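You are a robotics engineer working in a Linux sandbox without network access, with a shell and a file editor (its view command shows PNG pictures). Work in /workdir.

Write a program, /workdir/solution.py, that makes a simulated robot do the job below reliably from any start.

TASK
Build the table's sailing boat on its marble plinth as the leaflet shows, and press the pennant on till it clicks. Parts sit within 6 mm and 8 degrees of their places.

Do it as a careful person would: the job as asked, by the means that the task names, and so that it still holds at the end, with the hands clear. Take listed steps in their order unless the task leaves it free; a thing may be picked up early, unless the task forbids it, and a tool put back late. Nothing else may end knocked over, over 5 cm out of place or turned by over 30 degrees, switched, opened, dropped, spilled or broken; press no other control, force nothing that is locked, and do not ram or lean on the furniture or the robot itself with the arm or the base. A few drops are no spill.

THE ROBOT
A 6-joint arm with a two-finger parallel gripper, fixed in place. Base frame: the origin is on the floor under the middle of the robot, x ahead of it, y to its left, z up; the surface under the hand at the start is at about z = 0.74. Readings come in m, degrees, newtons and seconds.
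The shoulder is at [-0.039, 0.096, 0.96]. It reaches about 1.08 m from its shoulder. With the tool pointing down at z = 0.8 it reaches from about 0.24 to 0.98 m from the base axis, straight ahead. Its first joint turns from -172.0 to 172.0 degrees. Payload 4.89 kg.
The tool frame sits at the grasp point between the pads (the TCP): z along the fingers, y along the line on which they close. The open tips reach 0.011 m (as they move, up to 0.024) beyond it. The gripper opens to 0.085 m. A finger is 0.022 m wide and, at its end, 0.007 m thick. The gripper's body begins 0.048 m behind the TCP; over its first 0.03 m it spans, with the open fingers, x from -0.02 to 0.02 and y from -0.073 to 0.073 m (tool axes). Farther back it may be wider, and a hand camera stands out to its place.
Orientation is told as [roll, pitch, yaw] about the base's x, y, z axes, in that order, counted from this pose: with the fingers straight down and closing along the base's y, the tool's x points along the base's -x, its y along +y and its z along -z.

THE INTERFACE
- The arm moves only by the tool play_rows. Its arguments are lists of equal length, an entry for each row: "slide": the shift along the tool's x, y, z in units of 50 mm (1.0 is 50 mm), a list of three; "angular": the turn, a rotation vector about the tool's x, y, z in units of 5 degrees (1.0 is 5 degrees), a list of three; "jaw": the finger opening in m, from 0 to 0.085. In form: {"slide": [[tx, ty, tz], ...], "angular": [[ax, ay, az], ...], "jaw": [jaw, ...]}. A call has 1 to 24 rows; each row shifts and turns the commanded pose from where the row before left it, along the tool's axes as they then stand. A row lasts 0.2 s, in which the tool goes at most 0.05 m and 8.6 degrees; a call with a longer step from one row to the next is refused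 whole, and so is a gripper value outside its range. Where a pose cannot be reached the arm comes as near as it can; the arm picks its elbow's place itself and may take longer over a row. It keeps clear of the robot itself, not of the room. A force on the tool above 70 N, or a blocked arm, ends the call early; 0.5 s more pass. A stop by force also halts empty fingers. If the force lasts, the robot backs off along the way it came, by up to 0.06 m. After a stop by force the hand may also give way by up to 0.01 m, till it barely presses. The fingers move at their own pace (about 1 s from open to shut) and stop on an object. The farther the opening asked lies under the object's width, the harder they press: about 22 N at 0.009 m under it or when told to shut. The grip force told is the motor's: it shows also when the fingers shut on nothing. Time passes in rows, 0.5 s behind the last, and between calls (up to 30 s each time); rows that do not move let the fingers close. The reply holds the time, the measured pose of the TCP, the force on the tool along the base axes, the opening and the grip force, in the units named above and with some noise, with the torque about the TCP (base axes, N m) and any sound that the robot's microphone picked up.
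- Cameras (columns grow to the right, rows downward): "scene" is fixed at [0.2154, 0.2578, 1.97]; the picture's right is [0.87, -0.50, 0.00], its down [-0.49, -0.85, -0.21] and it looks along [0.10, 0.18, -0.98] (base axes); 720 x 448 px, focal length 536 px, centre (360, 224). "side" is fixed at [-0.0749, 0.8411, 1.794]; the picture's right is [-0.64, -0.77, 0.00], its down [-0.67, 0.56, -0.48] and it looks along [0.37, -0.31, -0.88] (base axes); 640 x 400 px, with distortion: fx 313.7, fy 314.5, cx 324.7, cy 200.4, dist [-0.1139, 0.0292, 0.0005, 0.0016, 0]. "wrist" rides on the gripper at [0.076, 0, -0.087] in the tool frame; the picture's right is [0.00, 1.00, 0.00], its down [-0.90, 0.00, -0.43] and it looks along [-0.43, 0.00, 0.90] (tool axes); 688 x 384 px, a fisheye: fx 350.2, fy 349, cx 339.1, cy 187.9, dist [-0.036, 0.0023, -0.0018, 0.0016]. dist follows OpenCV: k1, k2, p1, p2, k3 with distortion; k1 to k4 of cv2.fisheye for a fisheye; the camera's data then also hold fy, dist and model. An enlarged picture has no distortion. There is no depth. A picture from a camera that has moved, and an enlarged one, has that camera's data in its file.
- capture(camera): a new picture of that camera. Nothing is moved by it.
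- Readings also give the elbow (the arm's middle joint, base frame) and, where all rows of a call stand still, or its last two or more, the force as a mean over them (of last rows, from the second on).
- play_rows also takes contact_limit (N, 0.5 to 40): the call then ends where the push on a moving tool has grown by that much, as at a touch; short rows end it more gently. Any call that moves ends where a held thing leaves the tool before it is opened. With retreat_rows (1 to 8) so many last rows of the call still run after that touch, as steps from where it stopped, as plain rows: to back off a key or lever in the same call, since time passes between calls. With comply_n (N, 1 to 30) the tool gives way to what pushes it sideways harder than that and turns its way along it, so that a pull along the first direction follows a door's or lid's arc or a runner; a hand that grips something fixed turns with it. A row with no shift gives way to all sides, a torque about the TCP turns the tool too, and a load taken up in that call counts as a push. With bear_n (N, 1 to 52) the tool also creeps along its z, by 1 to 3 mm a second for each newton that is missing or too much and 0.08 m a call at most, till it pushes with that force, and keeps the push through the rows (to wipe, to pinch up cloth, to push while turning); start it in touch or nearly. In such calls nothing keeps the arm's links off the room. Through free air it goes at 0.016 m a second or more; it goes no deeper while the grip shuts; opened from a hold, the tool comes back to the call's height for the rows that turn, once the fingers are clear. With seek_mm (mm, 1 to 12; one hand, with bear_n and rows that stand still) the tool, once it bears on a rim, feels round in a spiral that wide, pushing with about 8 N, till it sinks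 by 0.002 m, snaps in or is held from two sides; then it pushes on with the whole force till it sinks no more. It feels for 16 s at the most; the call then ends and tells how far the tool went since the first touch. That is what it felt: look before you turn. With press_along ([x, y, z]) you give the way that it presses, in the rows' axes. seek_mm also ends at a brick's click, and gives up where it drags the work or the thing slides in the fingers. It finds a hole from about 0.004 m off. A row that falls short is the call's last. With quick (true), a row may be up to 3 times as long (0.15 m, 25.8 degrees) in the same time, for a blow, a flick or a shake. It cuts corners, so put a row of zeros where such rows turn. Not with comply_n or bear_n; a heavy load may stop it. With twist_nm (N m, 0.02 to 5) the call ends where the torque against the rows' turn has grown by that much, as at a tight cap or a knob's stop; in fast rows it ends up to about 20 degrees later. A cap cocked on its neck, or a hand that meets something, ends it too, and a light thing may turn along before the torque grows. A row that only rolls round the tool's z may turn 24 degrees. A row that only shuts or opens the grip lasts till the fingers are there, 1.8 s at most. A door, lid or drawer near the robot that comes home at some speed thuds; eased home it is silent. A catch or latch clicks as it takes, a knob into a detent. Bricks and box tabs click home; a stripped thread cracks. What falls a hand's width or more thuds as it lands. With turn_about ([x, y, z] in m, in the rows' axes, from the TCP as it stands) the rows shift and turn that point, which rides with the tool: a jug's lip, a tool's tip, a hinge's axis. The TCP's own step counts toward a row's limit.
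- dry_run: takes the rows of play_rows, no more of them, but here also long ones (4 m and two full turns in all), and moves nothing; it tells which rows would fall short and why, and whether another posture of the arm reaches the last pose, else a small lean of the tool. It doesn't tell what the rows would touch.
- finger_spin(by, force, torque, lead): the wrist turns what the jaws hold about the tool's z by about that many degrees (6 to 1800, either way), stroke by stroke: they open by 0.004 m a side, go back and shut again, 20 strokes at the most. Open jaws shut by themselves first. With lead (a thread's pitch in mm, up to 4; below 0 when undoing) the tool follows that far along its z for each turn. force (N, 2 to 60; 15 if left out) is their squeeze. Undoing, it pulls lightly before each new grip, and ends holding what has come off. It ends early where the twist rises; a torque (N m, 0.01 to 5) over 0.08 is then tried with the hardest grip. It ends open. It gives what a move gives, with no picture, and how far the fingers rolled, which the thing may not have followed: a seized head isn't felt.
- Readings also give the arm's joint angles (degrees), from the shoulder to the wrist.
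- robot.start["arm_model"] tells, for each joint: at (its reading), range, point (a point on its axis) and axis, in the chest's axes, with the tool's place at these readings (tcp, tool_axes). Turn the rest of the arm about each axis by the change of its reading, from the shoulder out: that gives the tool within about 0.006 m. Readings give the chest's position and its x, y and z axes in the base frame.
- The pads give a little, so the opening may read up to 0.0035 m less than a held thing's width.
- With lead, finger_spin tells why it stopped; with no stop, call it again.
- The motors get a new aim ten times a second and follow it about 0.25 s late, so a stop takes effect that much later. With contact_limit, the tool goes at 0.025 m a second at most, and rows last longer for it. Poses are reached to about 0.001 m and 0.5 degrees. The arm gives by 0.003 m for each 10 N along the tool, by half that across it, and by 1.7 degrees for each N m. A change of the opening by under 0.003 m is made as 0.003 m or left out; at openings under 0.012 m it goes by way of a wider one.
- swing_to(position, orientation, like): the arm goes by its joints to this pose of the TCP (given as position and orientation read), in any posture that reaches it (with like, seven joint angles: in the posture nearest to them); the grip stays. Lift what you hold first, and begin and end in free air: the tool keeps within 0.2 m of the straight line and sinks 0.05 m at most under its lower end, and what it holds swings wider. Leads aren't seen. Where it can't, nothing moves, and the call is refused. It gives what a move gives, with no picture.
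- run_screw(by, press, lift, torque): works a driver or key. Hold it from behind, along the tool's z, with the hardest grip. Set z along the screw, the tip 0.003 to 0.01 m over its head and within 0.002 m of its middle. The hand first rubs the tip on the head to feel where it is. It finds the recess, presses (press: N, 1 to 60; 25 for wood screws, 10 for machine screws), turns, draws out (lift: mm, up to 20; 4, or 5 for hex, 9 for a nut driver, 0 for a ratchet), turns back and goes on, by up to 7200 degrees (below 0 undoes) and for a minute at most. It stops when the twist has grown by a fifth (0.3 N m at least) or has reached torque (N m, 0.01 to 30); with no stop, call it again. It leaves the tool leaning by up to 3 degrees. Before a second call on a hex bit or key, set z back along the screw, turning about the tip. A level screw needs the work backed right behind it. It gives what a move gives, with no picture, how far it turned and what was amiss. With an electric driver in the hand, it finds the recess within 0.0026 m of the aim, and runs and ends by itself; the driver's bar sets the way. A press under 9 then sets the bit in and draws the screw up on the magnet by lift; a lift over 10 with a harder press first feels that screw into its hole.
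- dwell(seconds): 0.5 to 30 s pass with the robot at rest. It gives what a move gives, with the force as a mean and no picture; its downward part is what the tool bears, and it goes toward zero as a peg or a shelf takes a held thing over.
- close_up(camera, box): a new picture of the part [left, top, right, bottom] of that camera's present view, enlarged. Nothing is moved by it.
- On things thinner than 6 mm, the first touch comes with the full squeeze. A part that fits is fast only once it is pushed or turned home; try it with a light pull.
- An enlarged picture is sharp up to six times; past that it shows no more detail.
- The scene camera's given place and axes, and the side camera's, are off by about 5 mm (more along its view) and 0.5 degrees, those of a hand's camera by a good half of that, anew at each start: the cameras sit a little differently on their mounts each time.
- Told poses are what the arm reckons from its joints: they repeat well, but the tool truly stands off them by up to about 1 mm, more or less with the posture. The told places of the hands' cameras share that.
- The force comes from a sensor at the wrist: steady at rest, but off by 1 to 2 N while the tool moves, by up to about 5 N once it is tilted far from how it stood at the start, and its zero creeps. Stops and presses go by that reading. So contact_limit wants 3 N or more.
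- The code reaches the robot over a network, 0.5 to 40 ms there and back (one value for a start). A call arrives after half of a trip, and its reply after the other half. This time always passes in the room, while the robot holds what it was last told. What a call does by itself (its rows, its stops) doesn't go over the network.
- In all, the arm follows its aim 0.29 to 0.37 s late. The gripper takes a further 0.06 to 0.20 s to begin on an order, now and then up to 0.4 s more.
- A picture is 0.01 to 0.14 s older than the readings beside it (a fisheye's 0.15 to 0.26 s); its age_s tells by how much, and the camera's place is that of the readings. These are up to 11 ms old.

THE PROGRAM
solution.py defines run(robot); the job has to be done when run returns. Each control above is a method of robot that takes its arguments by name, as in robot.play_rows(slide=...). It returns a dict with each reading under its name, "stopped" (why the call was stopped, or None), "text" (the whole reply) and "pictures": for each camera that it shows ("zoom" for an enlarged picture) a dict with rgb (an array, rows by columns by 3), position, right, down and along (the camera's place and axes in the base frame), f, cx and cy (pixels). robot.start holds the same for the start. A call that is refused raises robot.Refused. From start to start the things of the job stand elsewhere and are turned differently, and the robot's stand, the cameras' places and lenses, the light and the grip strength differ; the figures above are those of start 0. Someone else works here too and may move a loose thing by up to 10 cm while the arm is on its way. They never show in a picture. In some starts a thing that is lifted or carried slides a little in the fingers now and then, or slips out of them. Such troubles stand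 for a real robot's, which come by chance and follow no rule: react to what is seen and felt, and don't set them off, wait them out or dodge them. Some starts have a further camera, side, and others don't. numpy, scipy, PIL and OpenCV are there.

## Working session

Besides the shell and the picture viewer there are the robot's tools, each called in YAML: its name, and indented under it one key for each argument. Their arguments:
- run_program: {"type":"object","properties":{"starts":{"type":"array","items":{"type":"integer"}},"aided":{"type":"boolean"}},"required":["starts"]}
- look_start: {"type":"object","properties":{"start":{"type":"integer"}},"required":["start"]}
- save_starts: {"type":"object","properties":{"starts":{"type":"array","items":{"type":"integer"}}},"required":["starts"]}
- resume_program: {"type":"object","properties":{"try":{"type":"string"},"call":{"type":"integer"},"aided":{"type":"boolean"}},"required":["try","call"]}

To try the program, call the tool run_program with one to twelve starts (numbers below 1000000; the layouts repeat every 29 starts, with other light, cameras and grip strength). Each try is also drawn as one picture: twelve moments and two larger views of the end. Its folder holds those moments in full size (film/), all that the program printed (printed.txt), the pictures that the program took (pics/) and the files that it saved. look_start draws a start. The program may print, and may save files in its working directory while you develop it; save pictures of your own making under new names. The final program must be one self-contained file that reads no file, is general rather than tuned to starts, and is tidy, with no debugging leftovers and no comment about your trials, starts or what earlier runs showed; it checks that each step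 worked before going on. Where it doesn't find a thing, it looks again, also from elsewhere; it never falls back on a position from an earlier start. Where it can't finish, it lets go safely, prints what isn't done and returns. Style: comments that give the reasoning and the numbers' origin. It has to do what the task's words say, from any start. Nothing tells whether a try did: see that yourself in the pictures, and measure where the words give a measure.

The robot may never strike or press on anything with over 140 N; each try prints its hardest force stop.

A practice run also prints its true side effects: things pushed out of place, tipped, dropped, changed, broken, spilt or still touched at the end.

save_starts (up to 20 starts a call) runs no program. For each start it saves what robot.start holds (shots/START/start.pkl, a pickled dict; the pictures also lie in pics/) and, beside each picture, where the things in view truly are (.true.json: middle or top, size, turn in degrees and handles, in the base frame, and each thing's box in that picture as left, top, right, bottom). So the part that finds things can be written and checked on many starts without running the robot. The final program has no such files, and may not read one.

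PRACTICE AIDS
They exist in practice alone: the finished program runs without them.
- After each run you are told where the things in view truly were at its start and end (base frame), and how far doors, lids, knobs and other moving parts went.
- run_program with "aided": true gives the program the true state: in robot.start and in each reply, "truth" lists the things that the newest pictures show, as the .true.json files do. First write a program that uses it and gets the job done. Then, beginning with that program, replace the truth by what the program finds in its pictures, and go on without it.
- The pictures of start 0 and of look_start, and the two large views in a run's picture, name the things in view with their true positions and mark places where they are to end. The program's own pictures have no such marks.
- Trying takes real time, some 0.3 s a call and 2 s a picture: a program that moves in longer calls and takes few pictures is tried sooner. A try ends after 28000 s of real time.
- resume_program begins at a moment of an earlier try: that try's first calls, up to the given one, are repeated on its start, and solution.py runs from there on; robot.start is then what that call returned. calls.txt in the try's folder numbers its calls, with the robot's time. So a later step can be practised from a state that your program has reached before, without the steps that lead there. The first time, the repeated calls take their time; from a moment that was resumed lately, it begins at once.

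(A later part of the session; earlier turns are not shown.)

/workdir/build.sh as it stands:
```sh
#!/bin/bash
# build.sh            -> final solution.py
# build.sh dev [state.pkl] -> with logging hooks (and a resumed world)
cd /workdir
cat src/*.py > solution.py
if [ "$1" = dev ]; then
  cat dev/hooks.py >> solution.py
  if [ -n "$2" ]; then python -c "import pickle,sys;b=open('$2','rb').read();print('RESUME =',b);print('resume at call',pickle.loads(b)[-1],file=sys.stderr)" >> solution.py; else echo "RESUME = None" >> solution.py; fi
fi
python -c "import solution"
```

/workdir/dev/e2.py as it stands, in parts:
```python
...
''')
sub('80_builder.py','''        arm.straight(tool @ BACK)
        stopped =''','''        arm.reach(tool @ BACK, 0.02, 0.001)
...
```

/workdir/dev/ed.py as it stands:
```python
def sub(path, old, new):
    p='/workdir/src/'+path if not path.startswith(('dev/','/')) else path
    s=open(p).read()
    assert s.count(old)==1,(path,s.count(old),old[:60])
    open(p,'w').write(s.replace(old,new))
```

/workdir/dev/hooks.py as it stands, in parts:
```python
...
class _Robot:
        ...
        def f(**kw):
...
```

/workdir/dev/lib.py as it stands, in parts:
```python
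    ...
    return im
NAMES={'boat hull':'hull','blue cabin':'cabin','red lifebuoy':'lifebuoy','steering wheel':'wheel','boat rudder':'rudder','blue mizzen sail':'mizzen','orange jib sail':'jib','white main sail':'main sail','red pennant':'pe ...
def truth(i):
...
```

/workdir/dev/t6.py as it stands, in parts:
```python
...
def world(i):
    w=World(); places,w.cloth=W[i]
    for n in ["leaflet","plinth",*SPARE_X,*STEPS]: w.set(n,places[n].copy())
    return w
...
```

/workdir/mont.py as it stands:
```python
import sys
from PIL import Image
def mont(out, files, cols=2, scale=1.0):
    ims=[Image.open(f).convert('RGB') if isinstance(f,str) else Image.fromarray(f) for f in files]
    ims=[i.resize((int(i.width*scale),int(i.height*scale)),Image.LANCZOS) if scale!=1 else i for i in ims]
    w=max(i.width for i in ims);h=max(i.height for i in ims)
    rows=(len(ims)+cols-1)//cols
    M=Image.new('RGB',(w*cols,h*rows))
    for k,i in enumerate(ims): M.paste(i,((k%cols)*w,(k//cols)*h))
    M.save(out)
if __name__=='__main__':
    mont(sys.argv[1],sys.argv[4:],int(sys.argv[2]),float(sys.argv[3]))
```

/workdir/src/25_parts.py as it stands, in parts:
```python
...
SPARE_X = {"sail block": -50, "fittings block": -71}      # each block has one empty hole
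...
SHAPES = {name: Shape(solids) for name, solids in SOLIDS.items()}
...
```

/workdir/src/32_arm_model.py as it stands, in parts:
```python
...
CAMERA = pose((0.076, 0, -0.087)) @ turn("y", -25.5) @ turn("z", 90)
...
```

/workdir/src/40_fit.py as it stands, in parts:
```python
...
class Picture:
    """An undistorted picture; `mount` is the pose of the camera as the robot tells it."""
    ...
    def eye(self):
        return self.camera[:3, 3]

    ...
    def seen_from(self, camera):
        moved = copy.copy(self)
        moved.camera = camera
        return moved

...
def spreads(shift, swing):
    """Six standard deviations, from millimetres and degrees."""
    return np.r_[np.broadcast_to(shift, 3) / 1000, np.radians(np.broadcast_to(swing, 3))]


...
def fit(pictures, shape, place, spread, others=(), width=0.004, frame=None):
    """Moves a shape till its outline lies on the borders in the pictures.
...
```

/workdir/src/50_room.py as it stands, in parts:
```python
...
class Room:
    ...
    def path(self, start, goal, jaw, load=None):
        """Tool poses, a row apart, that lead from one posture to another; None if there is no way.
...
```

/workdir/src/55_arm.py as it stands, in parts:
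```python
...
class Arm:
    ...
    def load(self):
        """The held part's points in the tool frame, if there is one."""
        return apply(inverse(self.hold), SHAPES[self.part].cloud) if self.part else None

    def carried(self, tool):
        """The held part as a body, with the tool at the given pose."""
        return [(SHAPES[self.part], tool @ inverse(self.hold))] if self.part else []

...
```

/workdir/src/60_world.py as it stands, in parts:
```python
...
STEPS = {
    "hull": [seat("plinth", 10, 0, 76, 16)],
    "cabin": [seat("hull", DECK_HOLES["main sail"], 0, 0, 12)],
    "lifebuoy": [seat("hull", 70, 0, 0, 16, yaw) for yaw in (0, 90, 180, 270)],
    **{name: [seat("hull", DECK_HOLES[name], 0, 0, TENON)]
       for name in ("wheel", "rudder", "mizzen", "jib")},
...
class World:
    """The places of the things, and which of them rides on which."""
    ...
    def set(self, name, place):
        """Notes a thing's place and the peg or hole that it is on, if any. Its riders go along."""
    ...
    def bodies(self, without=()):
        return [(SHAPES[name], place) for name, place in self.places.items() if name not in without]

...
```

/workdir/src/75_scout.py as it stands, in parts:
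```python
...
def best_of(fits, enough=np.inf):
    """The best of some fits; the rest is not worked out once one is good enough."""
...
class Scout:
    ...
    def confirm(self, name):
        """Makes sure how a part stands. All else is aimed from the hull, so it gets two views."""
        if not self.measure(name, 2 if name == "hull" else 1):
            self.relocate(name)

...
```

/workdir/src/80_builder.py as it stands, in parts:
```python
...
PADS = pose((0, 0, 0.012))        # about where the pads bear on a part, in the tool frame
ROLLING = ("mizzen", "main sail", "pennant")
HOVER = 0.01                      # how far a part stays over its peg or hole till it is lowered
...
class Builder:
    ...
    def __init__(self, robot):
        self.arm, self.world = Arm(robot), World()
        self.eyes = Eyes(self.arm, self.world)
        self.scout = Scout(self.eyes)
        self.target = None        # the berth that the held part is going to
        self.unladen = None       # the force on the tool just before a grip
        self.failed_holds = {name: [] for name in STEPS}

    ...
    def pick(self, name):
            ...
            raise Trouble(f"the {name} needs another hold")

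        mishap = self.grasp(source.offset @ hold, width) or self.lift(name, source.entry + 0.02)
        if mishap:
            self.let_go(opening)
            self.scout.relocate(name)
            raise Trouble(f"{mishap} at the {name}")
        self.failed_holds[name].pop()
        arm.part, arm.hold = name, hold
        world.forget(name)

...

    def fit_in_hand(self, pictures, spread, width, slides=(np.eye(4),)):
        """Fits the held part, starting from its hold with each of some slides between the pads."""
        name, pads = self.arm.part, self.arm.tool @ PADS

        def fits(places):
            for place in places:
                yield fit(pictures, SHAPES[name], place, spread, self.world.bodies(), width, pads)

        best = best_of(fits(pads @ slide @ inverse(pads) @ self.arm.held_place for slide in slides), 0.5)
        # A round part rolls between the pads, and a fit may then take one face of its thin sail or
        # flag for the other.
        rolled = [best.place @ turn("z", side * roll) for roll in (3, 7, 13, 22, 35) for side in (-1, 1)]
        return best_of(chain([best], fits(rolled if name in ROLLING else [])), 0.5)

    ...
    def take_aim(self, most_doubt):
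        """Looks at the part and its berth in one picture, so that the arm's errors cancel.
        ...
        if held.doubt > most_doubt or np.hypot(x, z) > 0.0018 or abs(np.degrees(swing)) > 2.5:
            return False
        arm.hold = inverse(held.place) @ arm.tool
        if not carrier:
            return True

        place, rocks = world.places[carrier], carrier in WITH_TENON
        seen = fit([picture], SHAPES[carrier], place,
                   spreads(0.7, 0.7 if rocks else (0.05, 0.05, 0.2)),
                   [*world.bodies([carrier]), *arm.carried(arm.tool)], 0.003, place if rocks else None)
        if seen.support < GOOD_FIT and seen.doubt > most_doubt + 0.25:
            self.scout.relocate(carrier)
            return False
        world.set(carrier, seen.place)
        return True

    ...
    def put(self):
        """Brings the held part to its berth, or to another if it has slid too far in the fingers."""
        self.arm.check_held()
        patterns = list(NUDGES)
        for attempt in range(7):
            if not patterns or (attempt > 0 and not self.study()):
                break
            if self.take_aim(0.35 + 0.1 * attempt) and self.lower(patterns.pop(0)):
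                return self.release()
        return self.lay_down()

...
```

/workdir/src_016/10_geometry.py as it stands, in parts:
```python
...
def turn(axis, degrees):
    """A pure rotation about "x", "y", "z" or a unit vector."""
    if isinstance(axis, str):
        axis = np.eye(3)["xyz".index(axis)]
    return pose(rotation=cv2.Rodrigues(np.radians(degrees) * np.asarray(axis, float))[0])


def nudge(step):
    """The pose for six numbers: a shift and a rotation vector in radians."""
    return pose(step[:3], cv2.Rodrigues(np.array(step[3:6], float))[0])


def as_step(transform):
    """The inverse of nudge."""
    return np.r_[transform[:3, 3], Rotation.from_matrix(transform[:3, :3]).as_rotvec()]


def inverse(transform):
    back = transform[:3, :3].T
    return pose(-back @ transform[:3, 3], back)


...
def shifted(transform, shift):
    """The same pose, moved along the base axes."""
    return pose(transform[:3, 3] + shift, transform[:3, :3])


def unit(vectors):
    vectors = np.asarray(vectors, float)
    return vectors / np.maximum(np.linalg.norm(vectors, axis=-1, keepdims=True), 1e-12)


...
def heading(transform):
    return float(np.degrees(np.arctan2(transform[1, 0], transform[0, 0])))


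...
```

View /workdir/v/a.jpg

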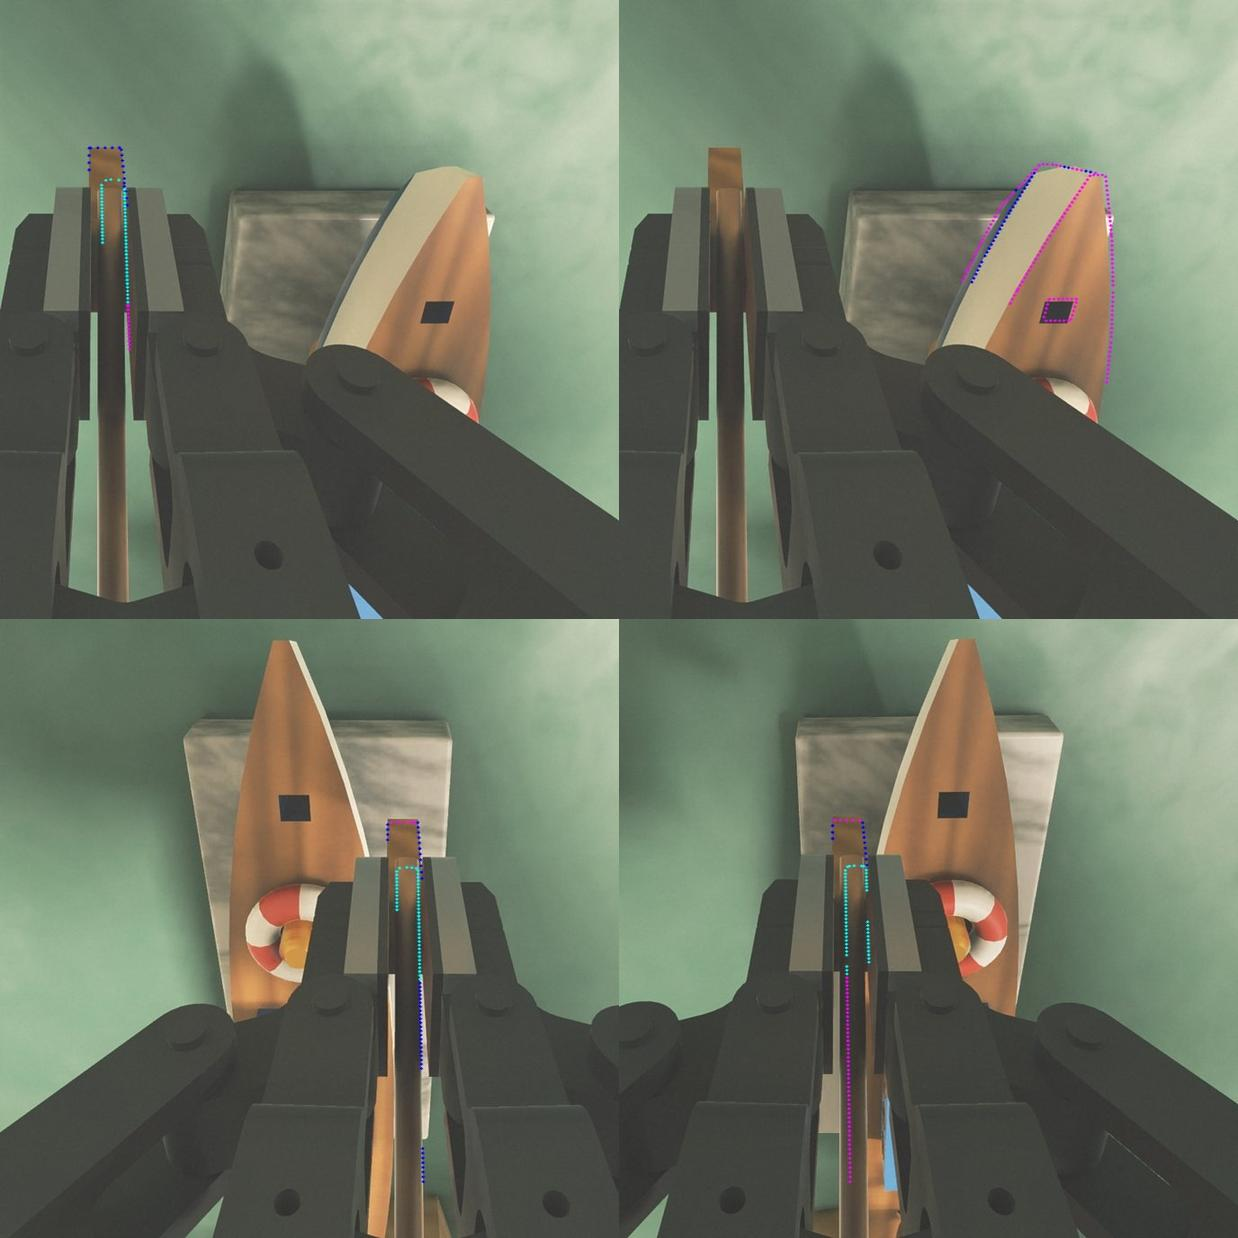

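View /workdir/v/b.jpg

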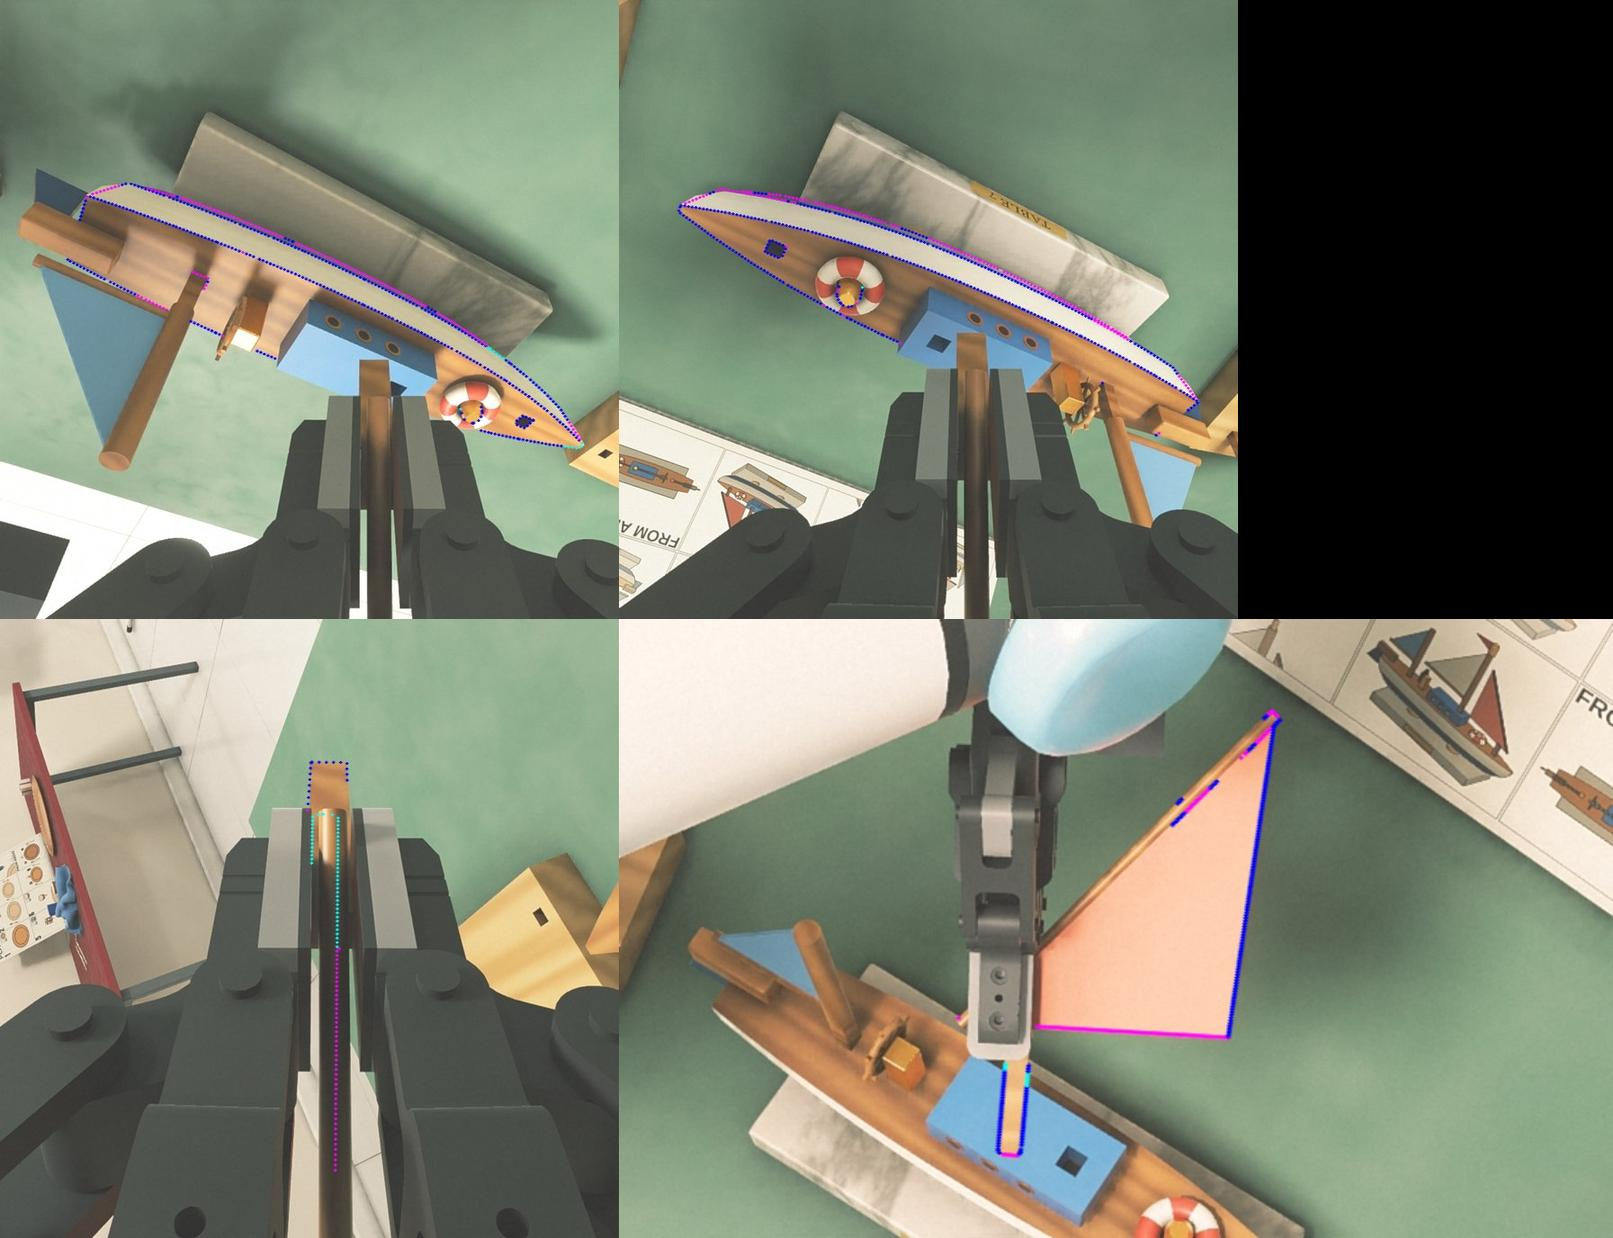

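```bash
cd /workdir/dev; cat >> lib.py <<'EOF'
from PIL import Image as _Image
def picfile(run,call):
    calls=[l.split() for l in open(f'/workdir/runs/{run}/calls.txt') if l[0].isdigit()]
    k=sum(1 for c in calls if int(c[0])<=call and c[-1] in('capture','close_up'))
    return [f for f in sorted(glob.glob(f'/workdir/runs/{run}/pics/*.json'),key=lambda f:int(os.path.basename(f).split('_')[0])) if not os.path.basename(f).startswith('000') and 'true' not in f][k-1]
def loadpic(f,jaw=.085,fix=np.eye(4)):
    d=json.load(open(f)); d['rgb']=np.array(_Image.open(f[:-4]+'png').convert('RGB'))
    p=Picture(d); p=Picture(d,p.mount@inverse(CAMERA),jaw); return p.seen_from(p.mount@fix)
def loadstate(run,name):
    places,cloth,wf,sc,tp,call=pickle.load(open(f'/workdir/runs/{run}/state_{name.replace(" ","")}.pkl','rb'))
    w=World(); w.cloth=cloth
    for n in ["leaflet","plinth",*SPARE_X,*STEPS]:
        if n in places: w.set(n,places[n].copy())
    return w,wf
EOF
cat > t12.py <<'EOF'
from lib import *
import re
order=['survey',*STEPS]; WID={'hull':.057,'cabin':.036,'lifebuoy':.035,'wheel':.032,'rudder':.012,'mizzen':.011,'jib':.008,'main sail':.011,'pennant':.015}
rng=np.random.default_rng(0); res=[]
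for run in ['018_start4','018_start5','019_start6','019_start8']:
    part=None; aiming=False
    for l in open(f'/workdir/runs/{run}/printed.txt',errors='ignore'):
        if m:=re.match(r'\[ *\d+ +\d+\] build (.*)',l): part=m[1]
        if 'take_aim 0' in l: aiming=True
        if 'take_aim ->' in l or 'relocate' in l: aiming=False
        if aiming and (m:=re.match(r'\[ *(\d+) +\d+\] +fit#\d+ (hull|plinth) ',l)) and m[2]!=part:
            w,wf=loadstate(run,order[order.index(part)-1]); p=loadpic(picfile(run,int(m[1])),WID[part],wf); c=m[2]
            if part=='hull': continue
            out=[]
            offs=[np.zeros(3)]+[1.5e-3*unit(rng.normal(size=3)) for _ in range(3)]
            for sp,wd in ((.7,.003),(1.5,.003),(1.5,.005),(1.5,.008)):
                F=[fit([p],SHAPES[c],shifted(w.places[c],o),spreads(sp,(.05,.05,.2)),w.bodies([c,part]),wd) for o in offs]
                out.append(np.mean([f.support for f in F]))
            print(run,m[1],part,np.array(out),as_step(inverse(w.places[c])@F[0].place)[:3]*1000,flush=True); res.append(out)
print(np.mean(res,0))
EOF
python t12.py
```

```text
018_start4 98 cabin [0.412 0.571 0.56  0.573] [ 0.63  -0.405 -0.841]
018_start4 131 lifebuoy [0.813 0.81  0.81  0.819] [-0.244 -0.167 -0.122]
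018_start4 216 wheel [0.662 0.879 0.879 0.879] [-0.109 -0.323 -0.379]
018_start4 287 rudder [0.739 0.914 0.914 0.914] [ 1.044 -0.201  0.349]
018_start4 319 mizzen [0.875 0.919 0.92  0.92 ] [-0.333 -0.253 -0.389]
018_start4 351 jib [0.65  0.647 0.647 0.647] [-0.054  0.646  0.407]
018_start4 383 main sail [0.642 0.672 0.672 0.672] [-0.046 -0.01  -0.824]
018_start5 112 cabin [0.905 0.931 0.932 0.933] [-0.13   0.229 -0.382]
018_start5 143 lifebuoy [0.877 0.88  0.88  0.88 ] [ 0.377 -0.44  -0.21 ]
018_start5 174 lifebuoy [0.892 0.915 0.915 0.915] [ 0.31  -0.181  0.016]
018_start5 238 wheel [0.904 0.906 0.906 0.906] [-0.147 -0.682 -0.047]
018_start5 338 rudder [0.744 0.772 0.775 0.775] [ 0.171 -0.204 -0.004]
018_start5 368 mizzen [0.8   0.871 0.87  0.866] [-0.308 -0.139 -0.599]
018_start5 401 jib [0.673 0.673 0.673 0.672] [-0.18   0.513  0.102]
018_start5 433 main sail [0.672 0.665 0.664 0.665] [ 0.144 -0.092  0.44 ]
019_start6 111 cabin [0.646 0.928 0.927 0.93 ] [ 0.073  1.332 -0.195]
019_start6 149 lifebuoy [0.572 0.676 0.676 0.685] [-0.568 -0.106 -0.5  ]
019_start6 212 wheel [0.925 0.925 0.925 0.923] [-0.14  -0.657 -0.04 ]
019_start6 276 rudder [0.646 0.749 0.804 0.806] [ 1.59  -0.589 -0.009]
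019_start6 308 mizzen [0.821 0.836 0.833 0.831] [ 0.434 -0.16  -0.187]
019_start6 340 jib [0.11  0.38  0.588 0.59 ] [-0.93   1.42  -0.204]
019_start6 381 jib [0.493 0.633 0.633 0.633] [0.059 1.732 0.345]
019_start6 413 main sail [0.876 0.885 0.885 0.886] [ 1.055 -0.165 -0.991]
019_start8 141 cabin [0.898 0.932 0.933 0.934] [ 0.246  0.032 -0.04 ]
019_start8 172 lifebuoy [0.429 0.49  0.489 0.49 ] [-0.819 -1.126 -0.537]
019_start8 241 wheel [0.887 0.876 0.877 0.875] [-0.547  0.58  -0.108]
019_start8 324 rudder [0.807 0.809 0.809 0.808] [ 1.049 -0.582  0.44 ]
019_start8 355 mizzen [0.623 0.706 0.706 0.707] [-0.209 -0.236  0.273]
019_start8 388 jib [0.615 0.62  0.619 0.618] [ 0.068  0.535 -0.381]
019_start8 426 main sail [0.776 0.774 0.772 0.774] [-0.705 -0.718 -0.009]
[0.713 0.775 0.783 0.784]
```

```bash
cd /workdir/dev; cat ../src/10_geometry.py | sed -n 1,83p; cat > e4.py <<'EOF'
from ed import sub
sub('80_builder.py','''        name, pads = self.arm.part, self.arm.tool @ PADS

        def fits(places):
            for place in places:
                yield fit(pictures, SHAPES[name], place, spread, self.world.bodies(), width, pads)

        best = best_of(fits(pads @ slide @ inverse(pads) @ self.arm.held_place for slide in slides), 0.5)
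''','''        arm, name, pads = self.arm, self.arm.part, self.arm.tool @ PADS

        def fits(places):
            for place in places:
                yield fit(pictures, SHAPES[name], place, spread, self.world.bodies(), width, pads)

        square = inverse(self.squared_hold() @ PADS)
        first, *others = [pads @ slide @ square for slide in slides]
        best = best_of(fits([first, arm.held_place, *others]), 0.5)
''')
sub('80_builder.py','''    def fit_in_hand(''','''    def squared_hold(self):
        """The hold without the tilts and shifts that flat pads do not allow: these are errors."""
        pinch, hold = self.pinch, self.arm.hold
        if self.arm.part in ROLLING:
            pinch = turn("z", heading(hold @ turn("z", 90)) - heading(pinch @ turn("z", 90))) @ pinch
        slide = as_step(inverse(pinch @ PADS) @ hold @ PADS) * (1, 0, 1, 0, 1, 0)
        return pinch @ PADS @ nudge(slide) @ inverse(PADS)

    def fit_in_hand(''')
sub('80_builder.py','''        arm.part, arm.hold = name, hold
''','''        arm.part, arm.hold, self.pinch = name, hold, hold
''')
sub('80_builder.py','''        self.unladen = None ''','''        self.pinch = None         # the hold in which it was picked
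        self.unladen = None ''')
sub('80_builder.py','ROLLING = ("mizzen",','ROLLING = ("lifebuoy", "mizzen",')
sub('80_builder.py','''                   spreads(0.7, 0.7 if rocks else (0.05, 0.05, 0.2)),
                   [*world.bodies([carrier]), *arm.carried(arm.tool)], 0.003, place if rocks else None)''','''                   spreads(1.5, 0.7 if rocks else (0.05, 0.05, 0.2)),
                   [*world.bodies([carrier]), *arm.carried(arm.tool)], 0.005, place if rocks else None)''')
sub('80_builder.py','''            if self.take_aim(0.35 + 0.1 * attempt) and''','''            # A part that has just been studied is trusted more: the hand may see little of it.
            if self.take_aim(0.5 + 0.1 * attempt if attempt else 0.35) and''')
EOF
PYTHONPATH=. python e4.py; cd ..; ./build.sh dev; python -c "import solution"
```

```text
# --------------------------------------------------------------------------- geometry
# Poses are 4 x 4 matrices, lengths are metres, and angles are degrees.

UP = np.array([0.0, 0.0, 1.0])


def pose(position=(0, 0, 0), rotation=None):
    result = np.eye(4)
    result[:3, 3] = position
    if rotation is not None:
        result[:3, :3] = rotation
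    return result


def turn(axis, degrees):
    """A pure rotation about "x", "y", "z" or a unit vector."""
    if isinstance(axis, str):
        axis = np.eye(3)["xyz".index(axis)]
    return pose(rotation=cv2.Rodrigues(np.radians(degrees) * np.asarray(axis, float))[0])


def nudge(step):
    """The pose for six numbers: a shift and a rotation vector in radians."""
    return pose(step[:3], cv2.Rodrigues(np.array(step[3:6], float))[0])


def as_step(transform):
    """The inverse of nudge."""
    return np.r_[transform[:3, 3], Rotation.from_matrix(transform[:3, :3]).as_rotvec()]


def inverse(transform):
    back = transform[:3, :3].T
    return pose(-back @ transform[:3, 3], back)


def apply(transform, points):
    return np.asarray(points, float) @ transform[:3, :3].T + transform[:3, 3]


def shifted(transform, shift):
    """The same pose, moved along the base axes."""
    return pose(transform[:3, 3] + shift, transform[:3, :3])


def unit(vectors):
    vectors = np.asarray(vectors, float)
    return vectors / np.maximum(np.linalg.norm(vectors, axis=-1, keepdims=True), 1e-12)


def angle_between(first, second):
    return float(np.degrees(np.arccos(np.clip(unit(first) @ unit(second), -1, 1))))


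def tipping(start, end):
    """The least rotation that takes one direction to another."""
    axis = np.cross(start, end)
    return turn(unit(axis) if np.linalg.norm(axis) > 1e-9 else "x", angle_between(start, end))


def difference(first, second):
    """The distance and the angle between two poses."""
    cosine = (np.trace(first[:3, :3].T @ second[:3, :3]) - 1) / 2
    return (float(np.linalg.norm(first[:3, 3] - second[:3, 3])),
            float(np.degrees(np.arccos(np.clip(cosine, -1, 1)))))


def between(first, second, share):
    """The pose that lies the given share of the straight way from one pose to another."""
    swing = as_step(inverse(first) @ second)[3:] * share
    return pose(first[:3, 3] * (1 - share) + second[:3, 3] * share,
                first[:3, :3] @ cv2.Rodrigues(swing)[0])


def heading(transform):
    return float(np.degrees(np.arctan2(transform[1, 0], transform[0, 0])))


def levelled(transform):
    """The upright pose with the same place and heading."""
    return pose(transform[:3, 3]) @ turn("z", heading(transform))
```

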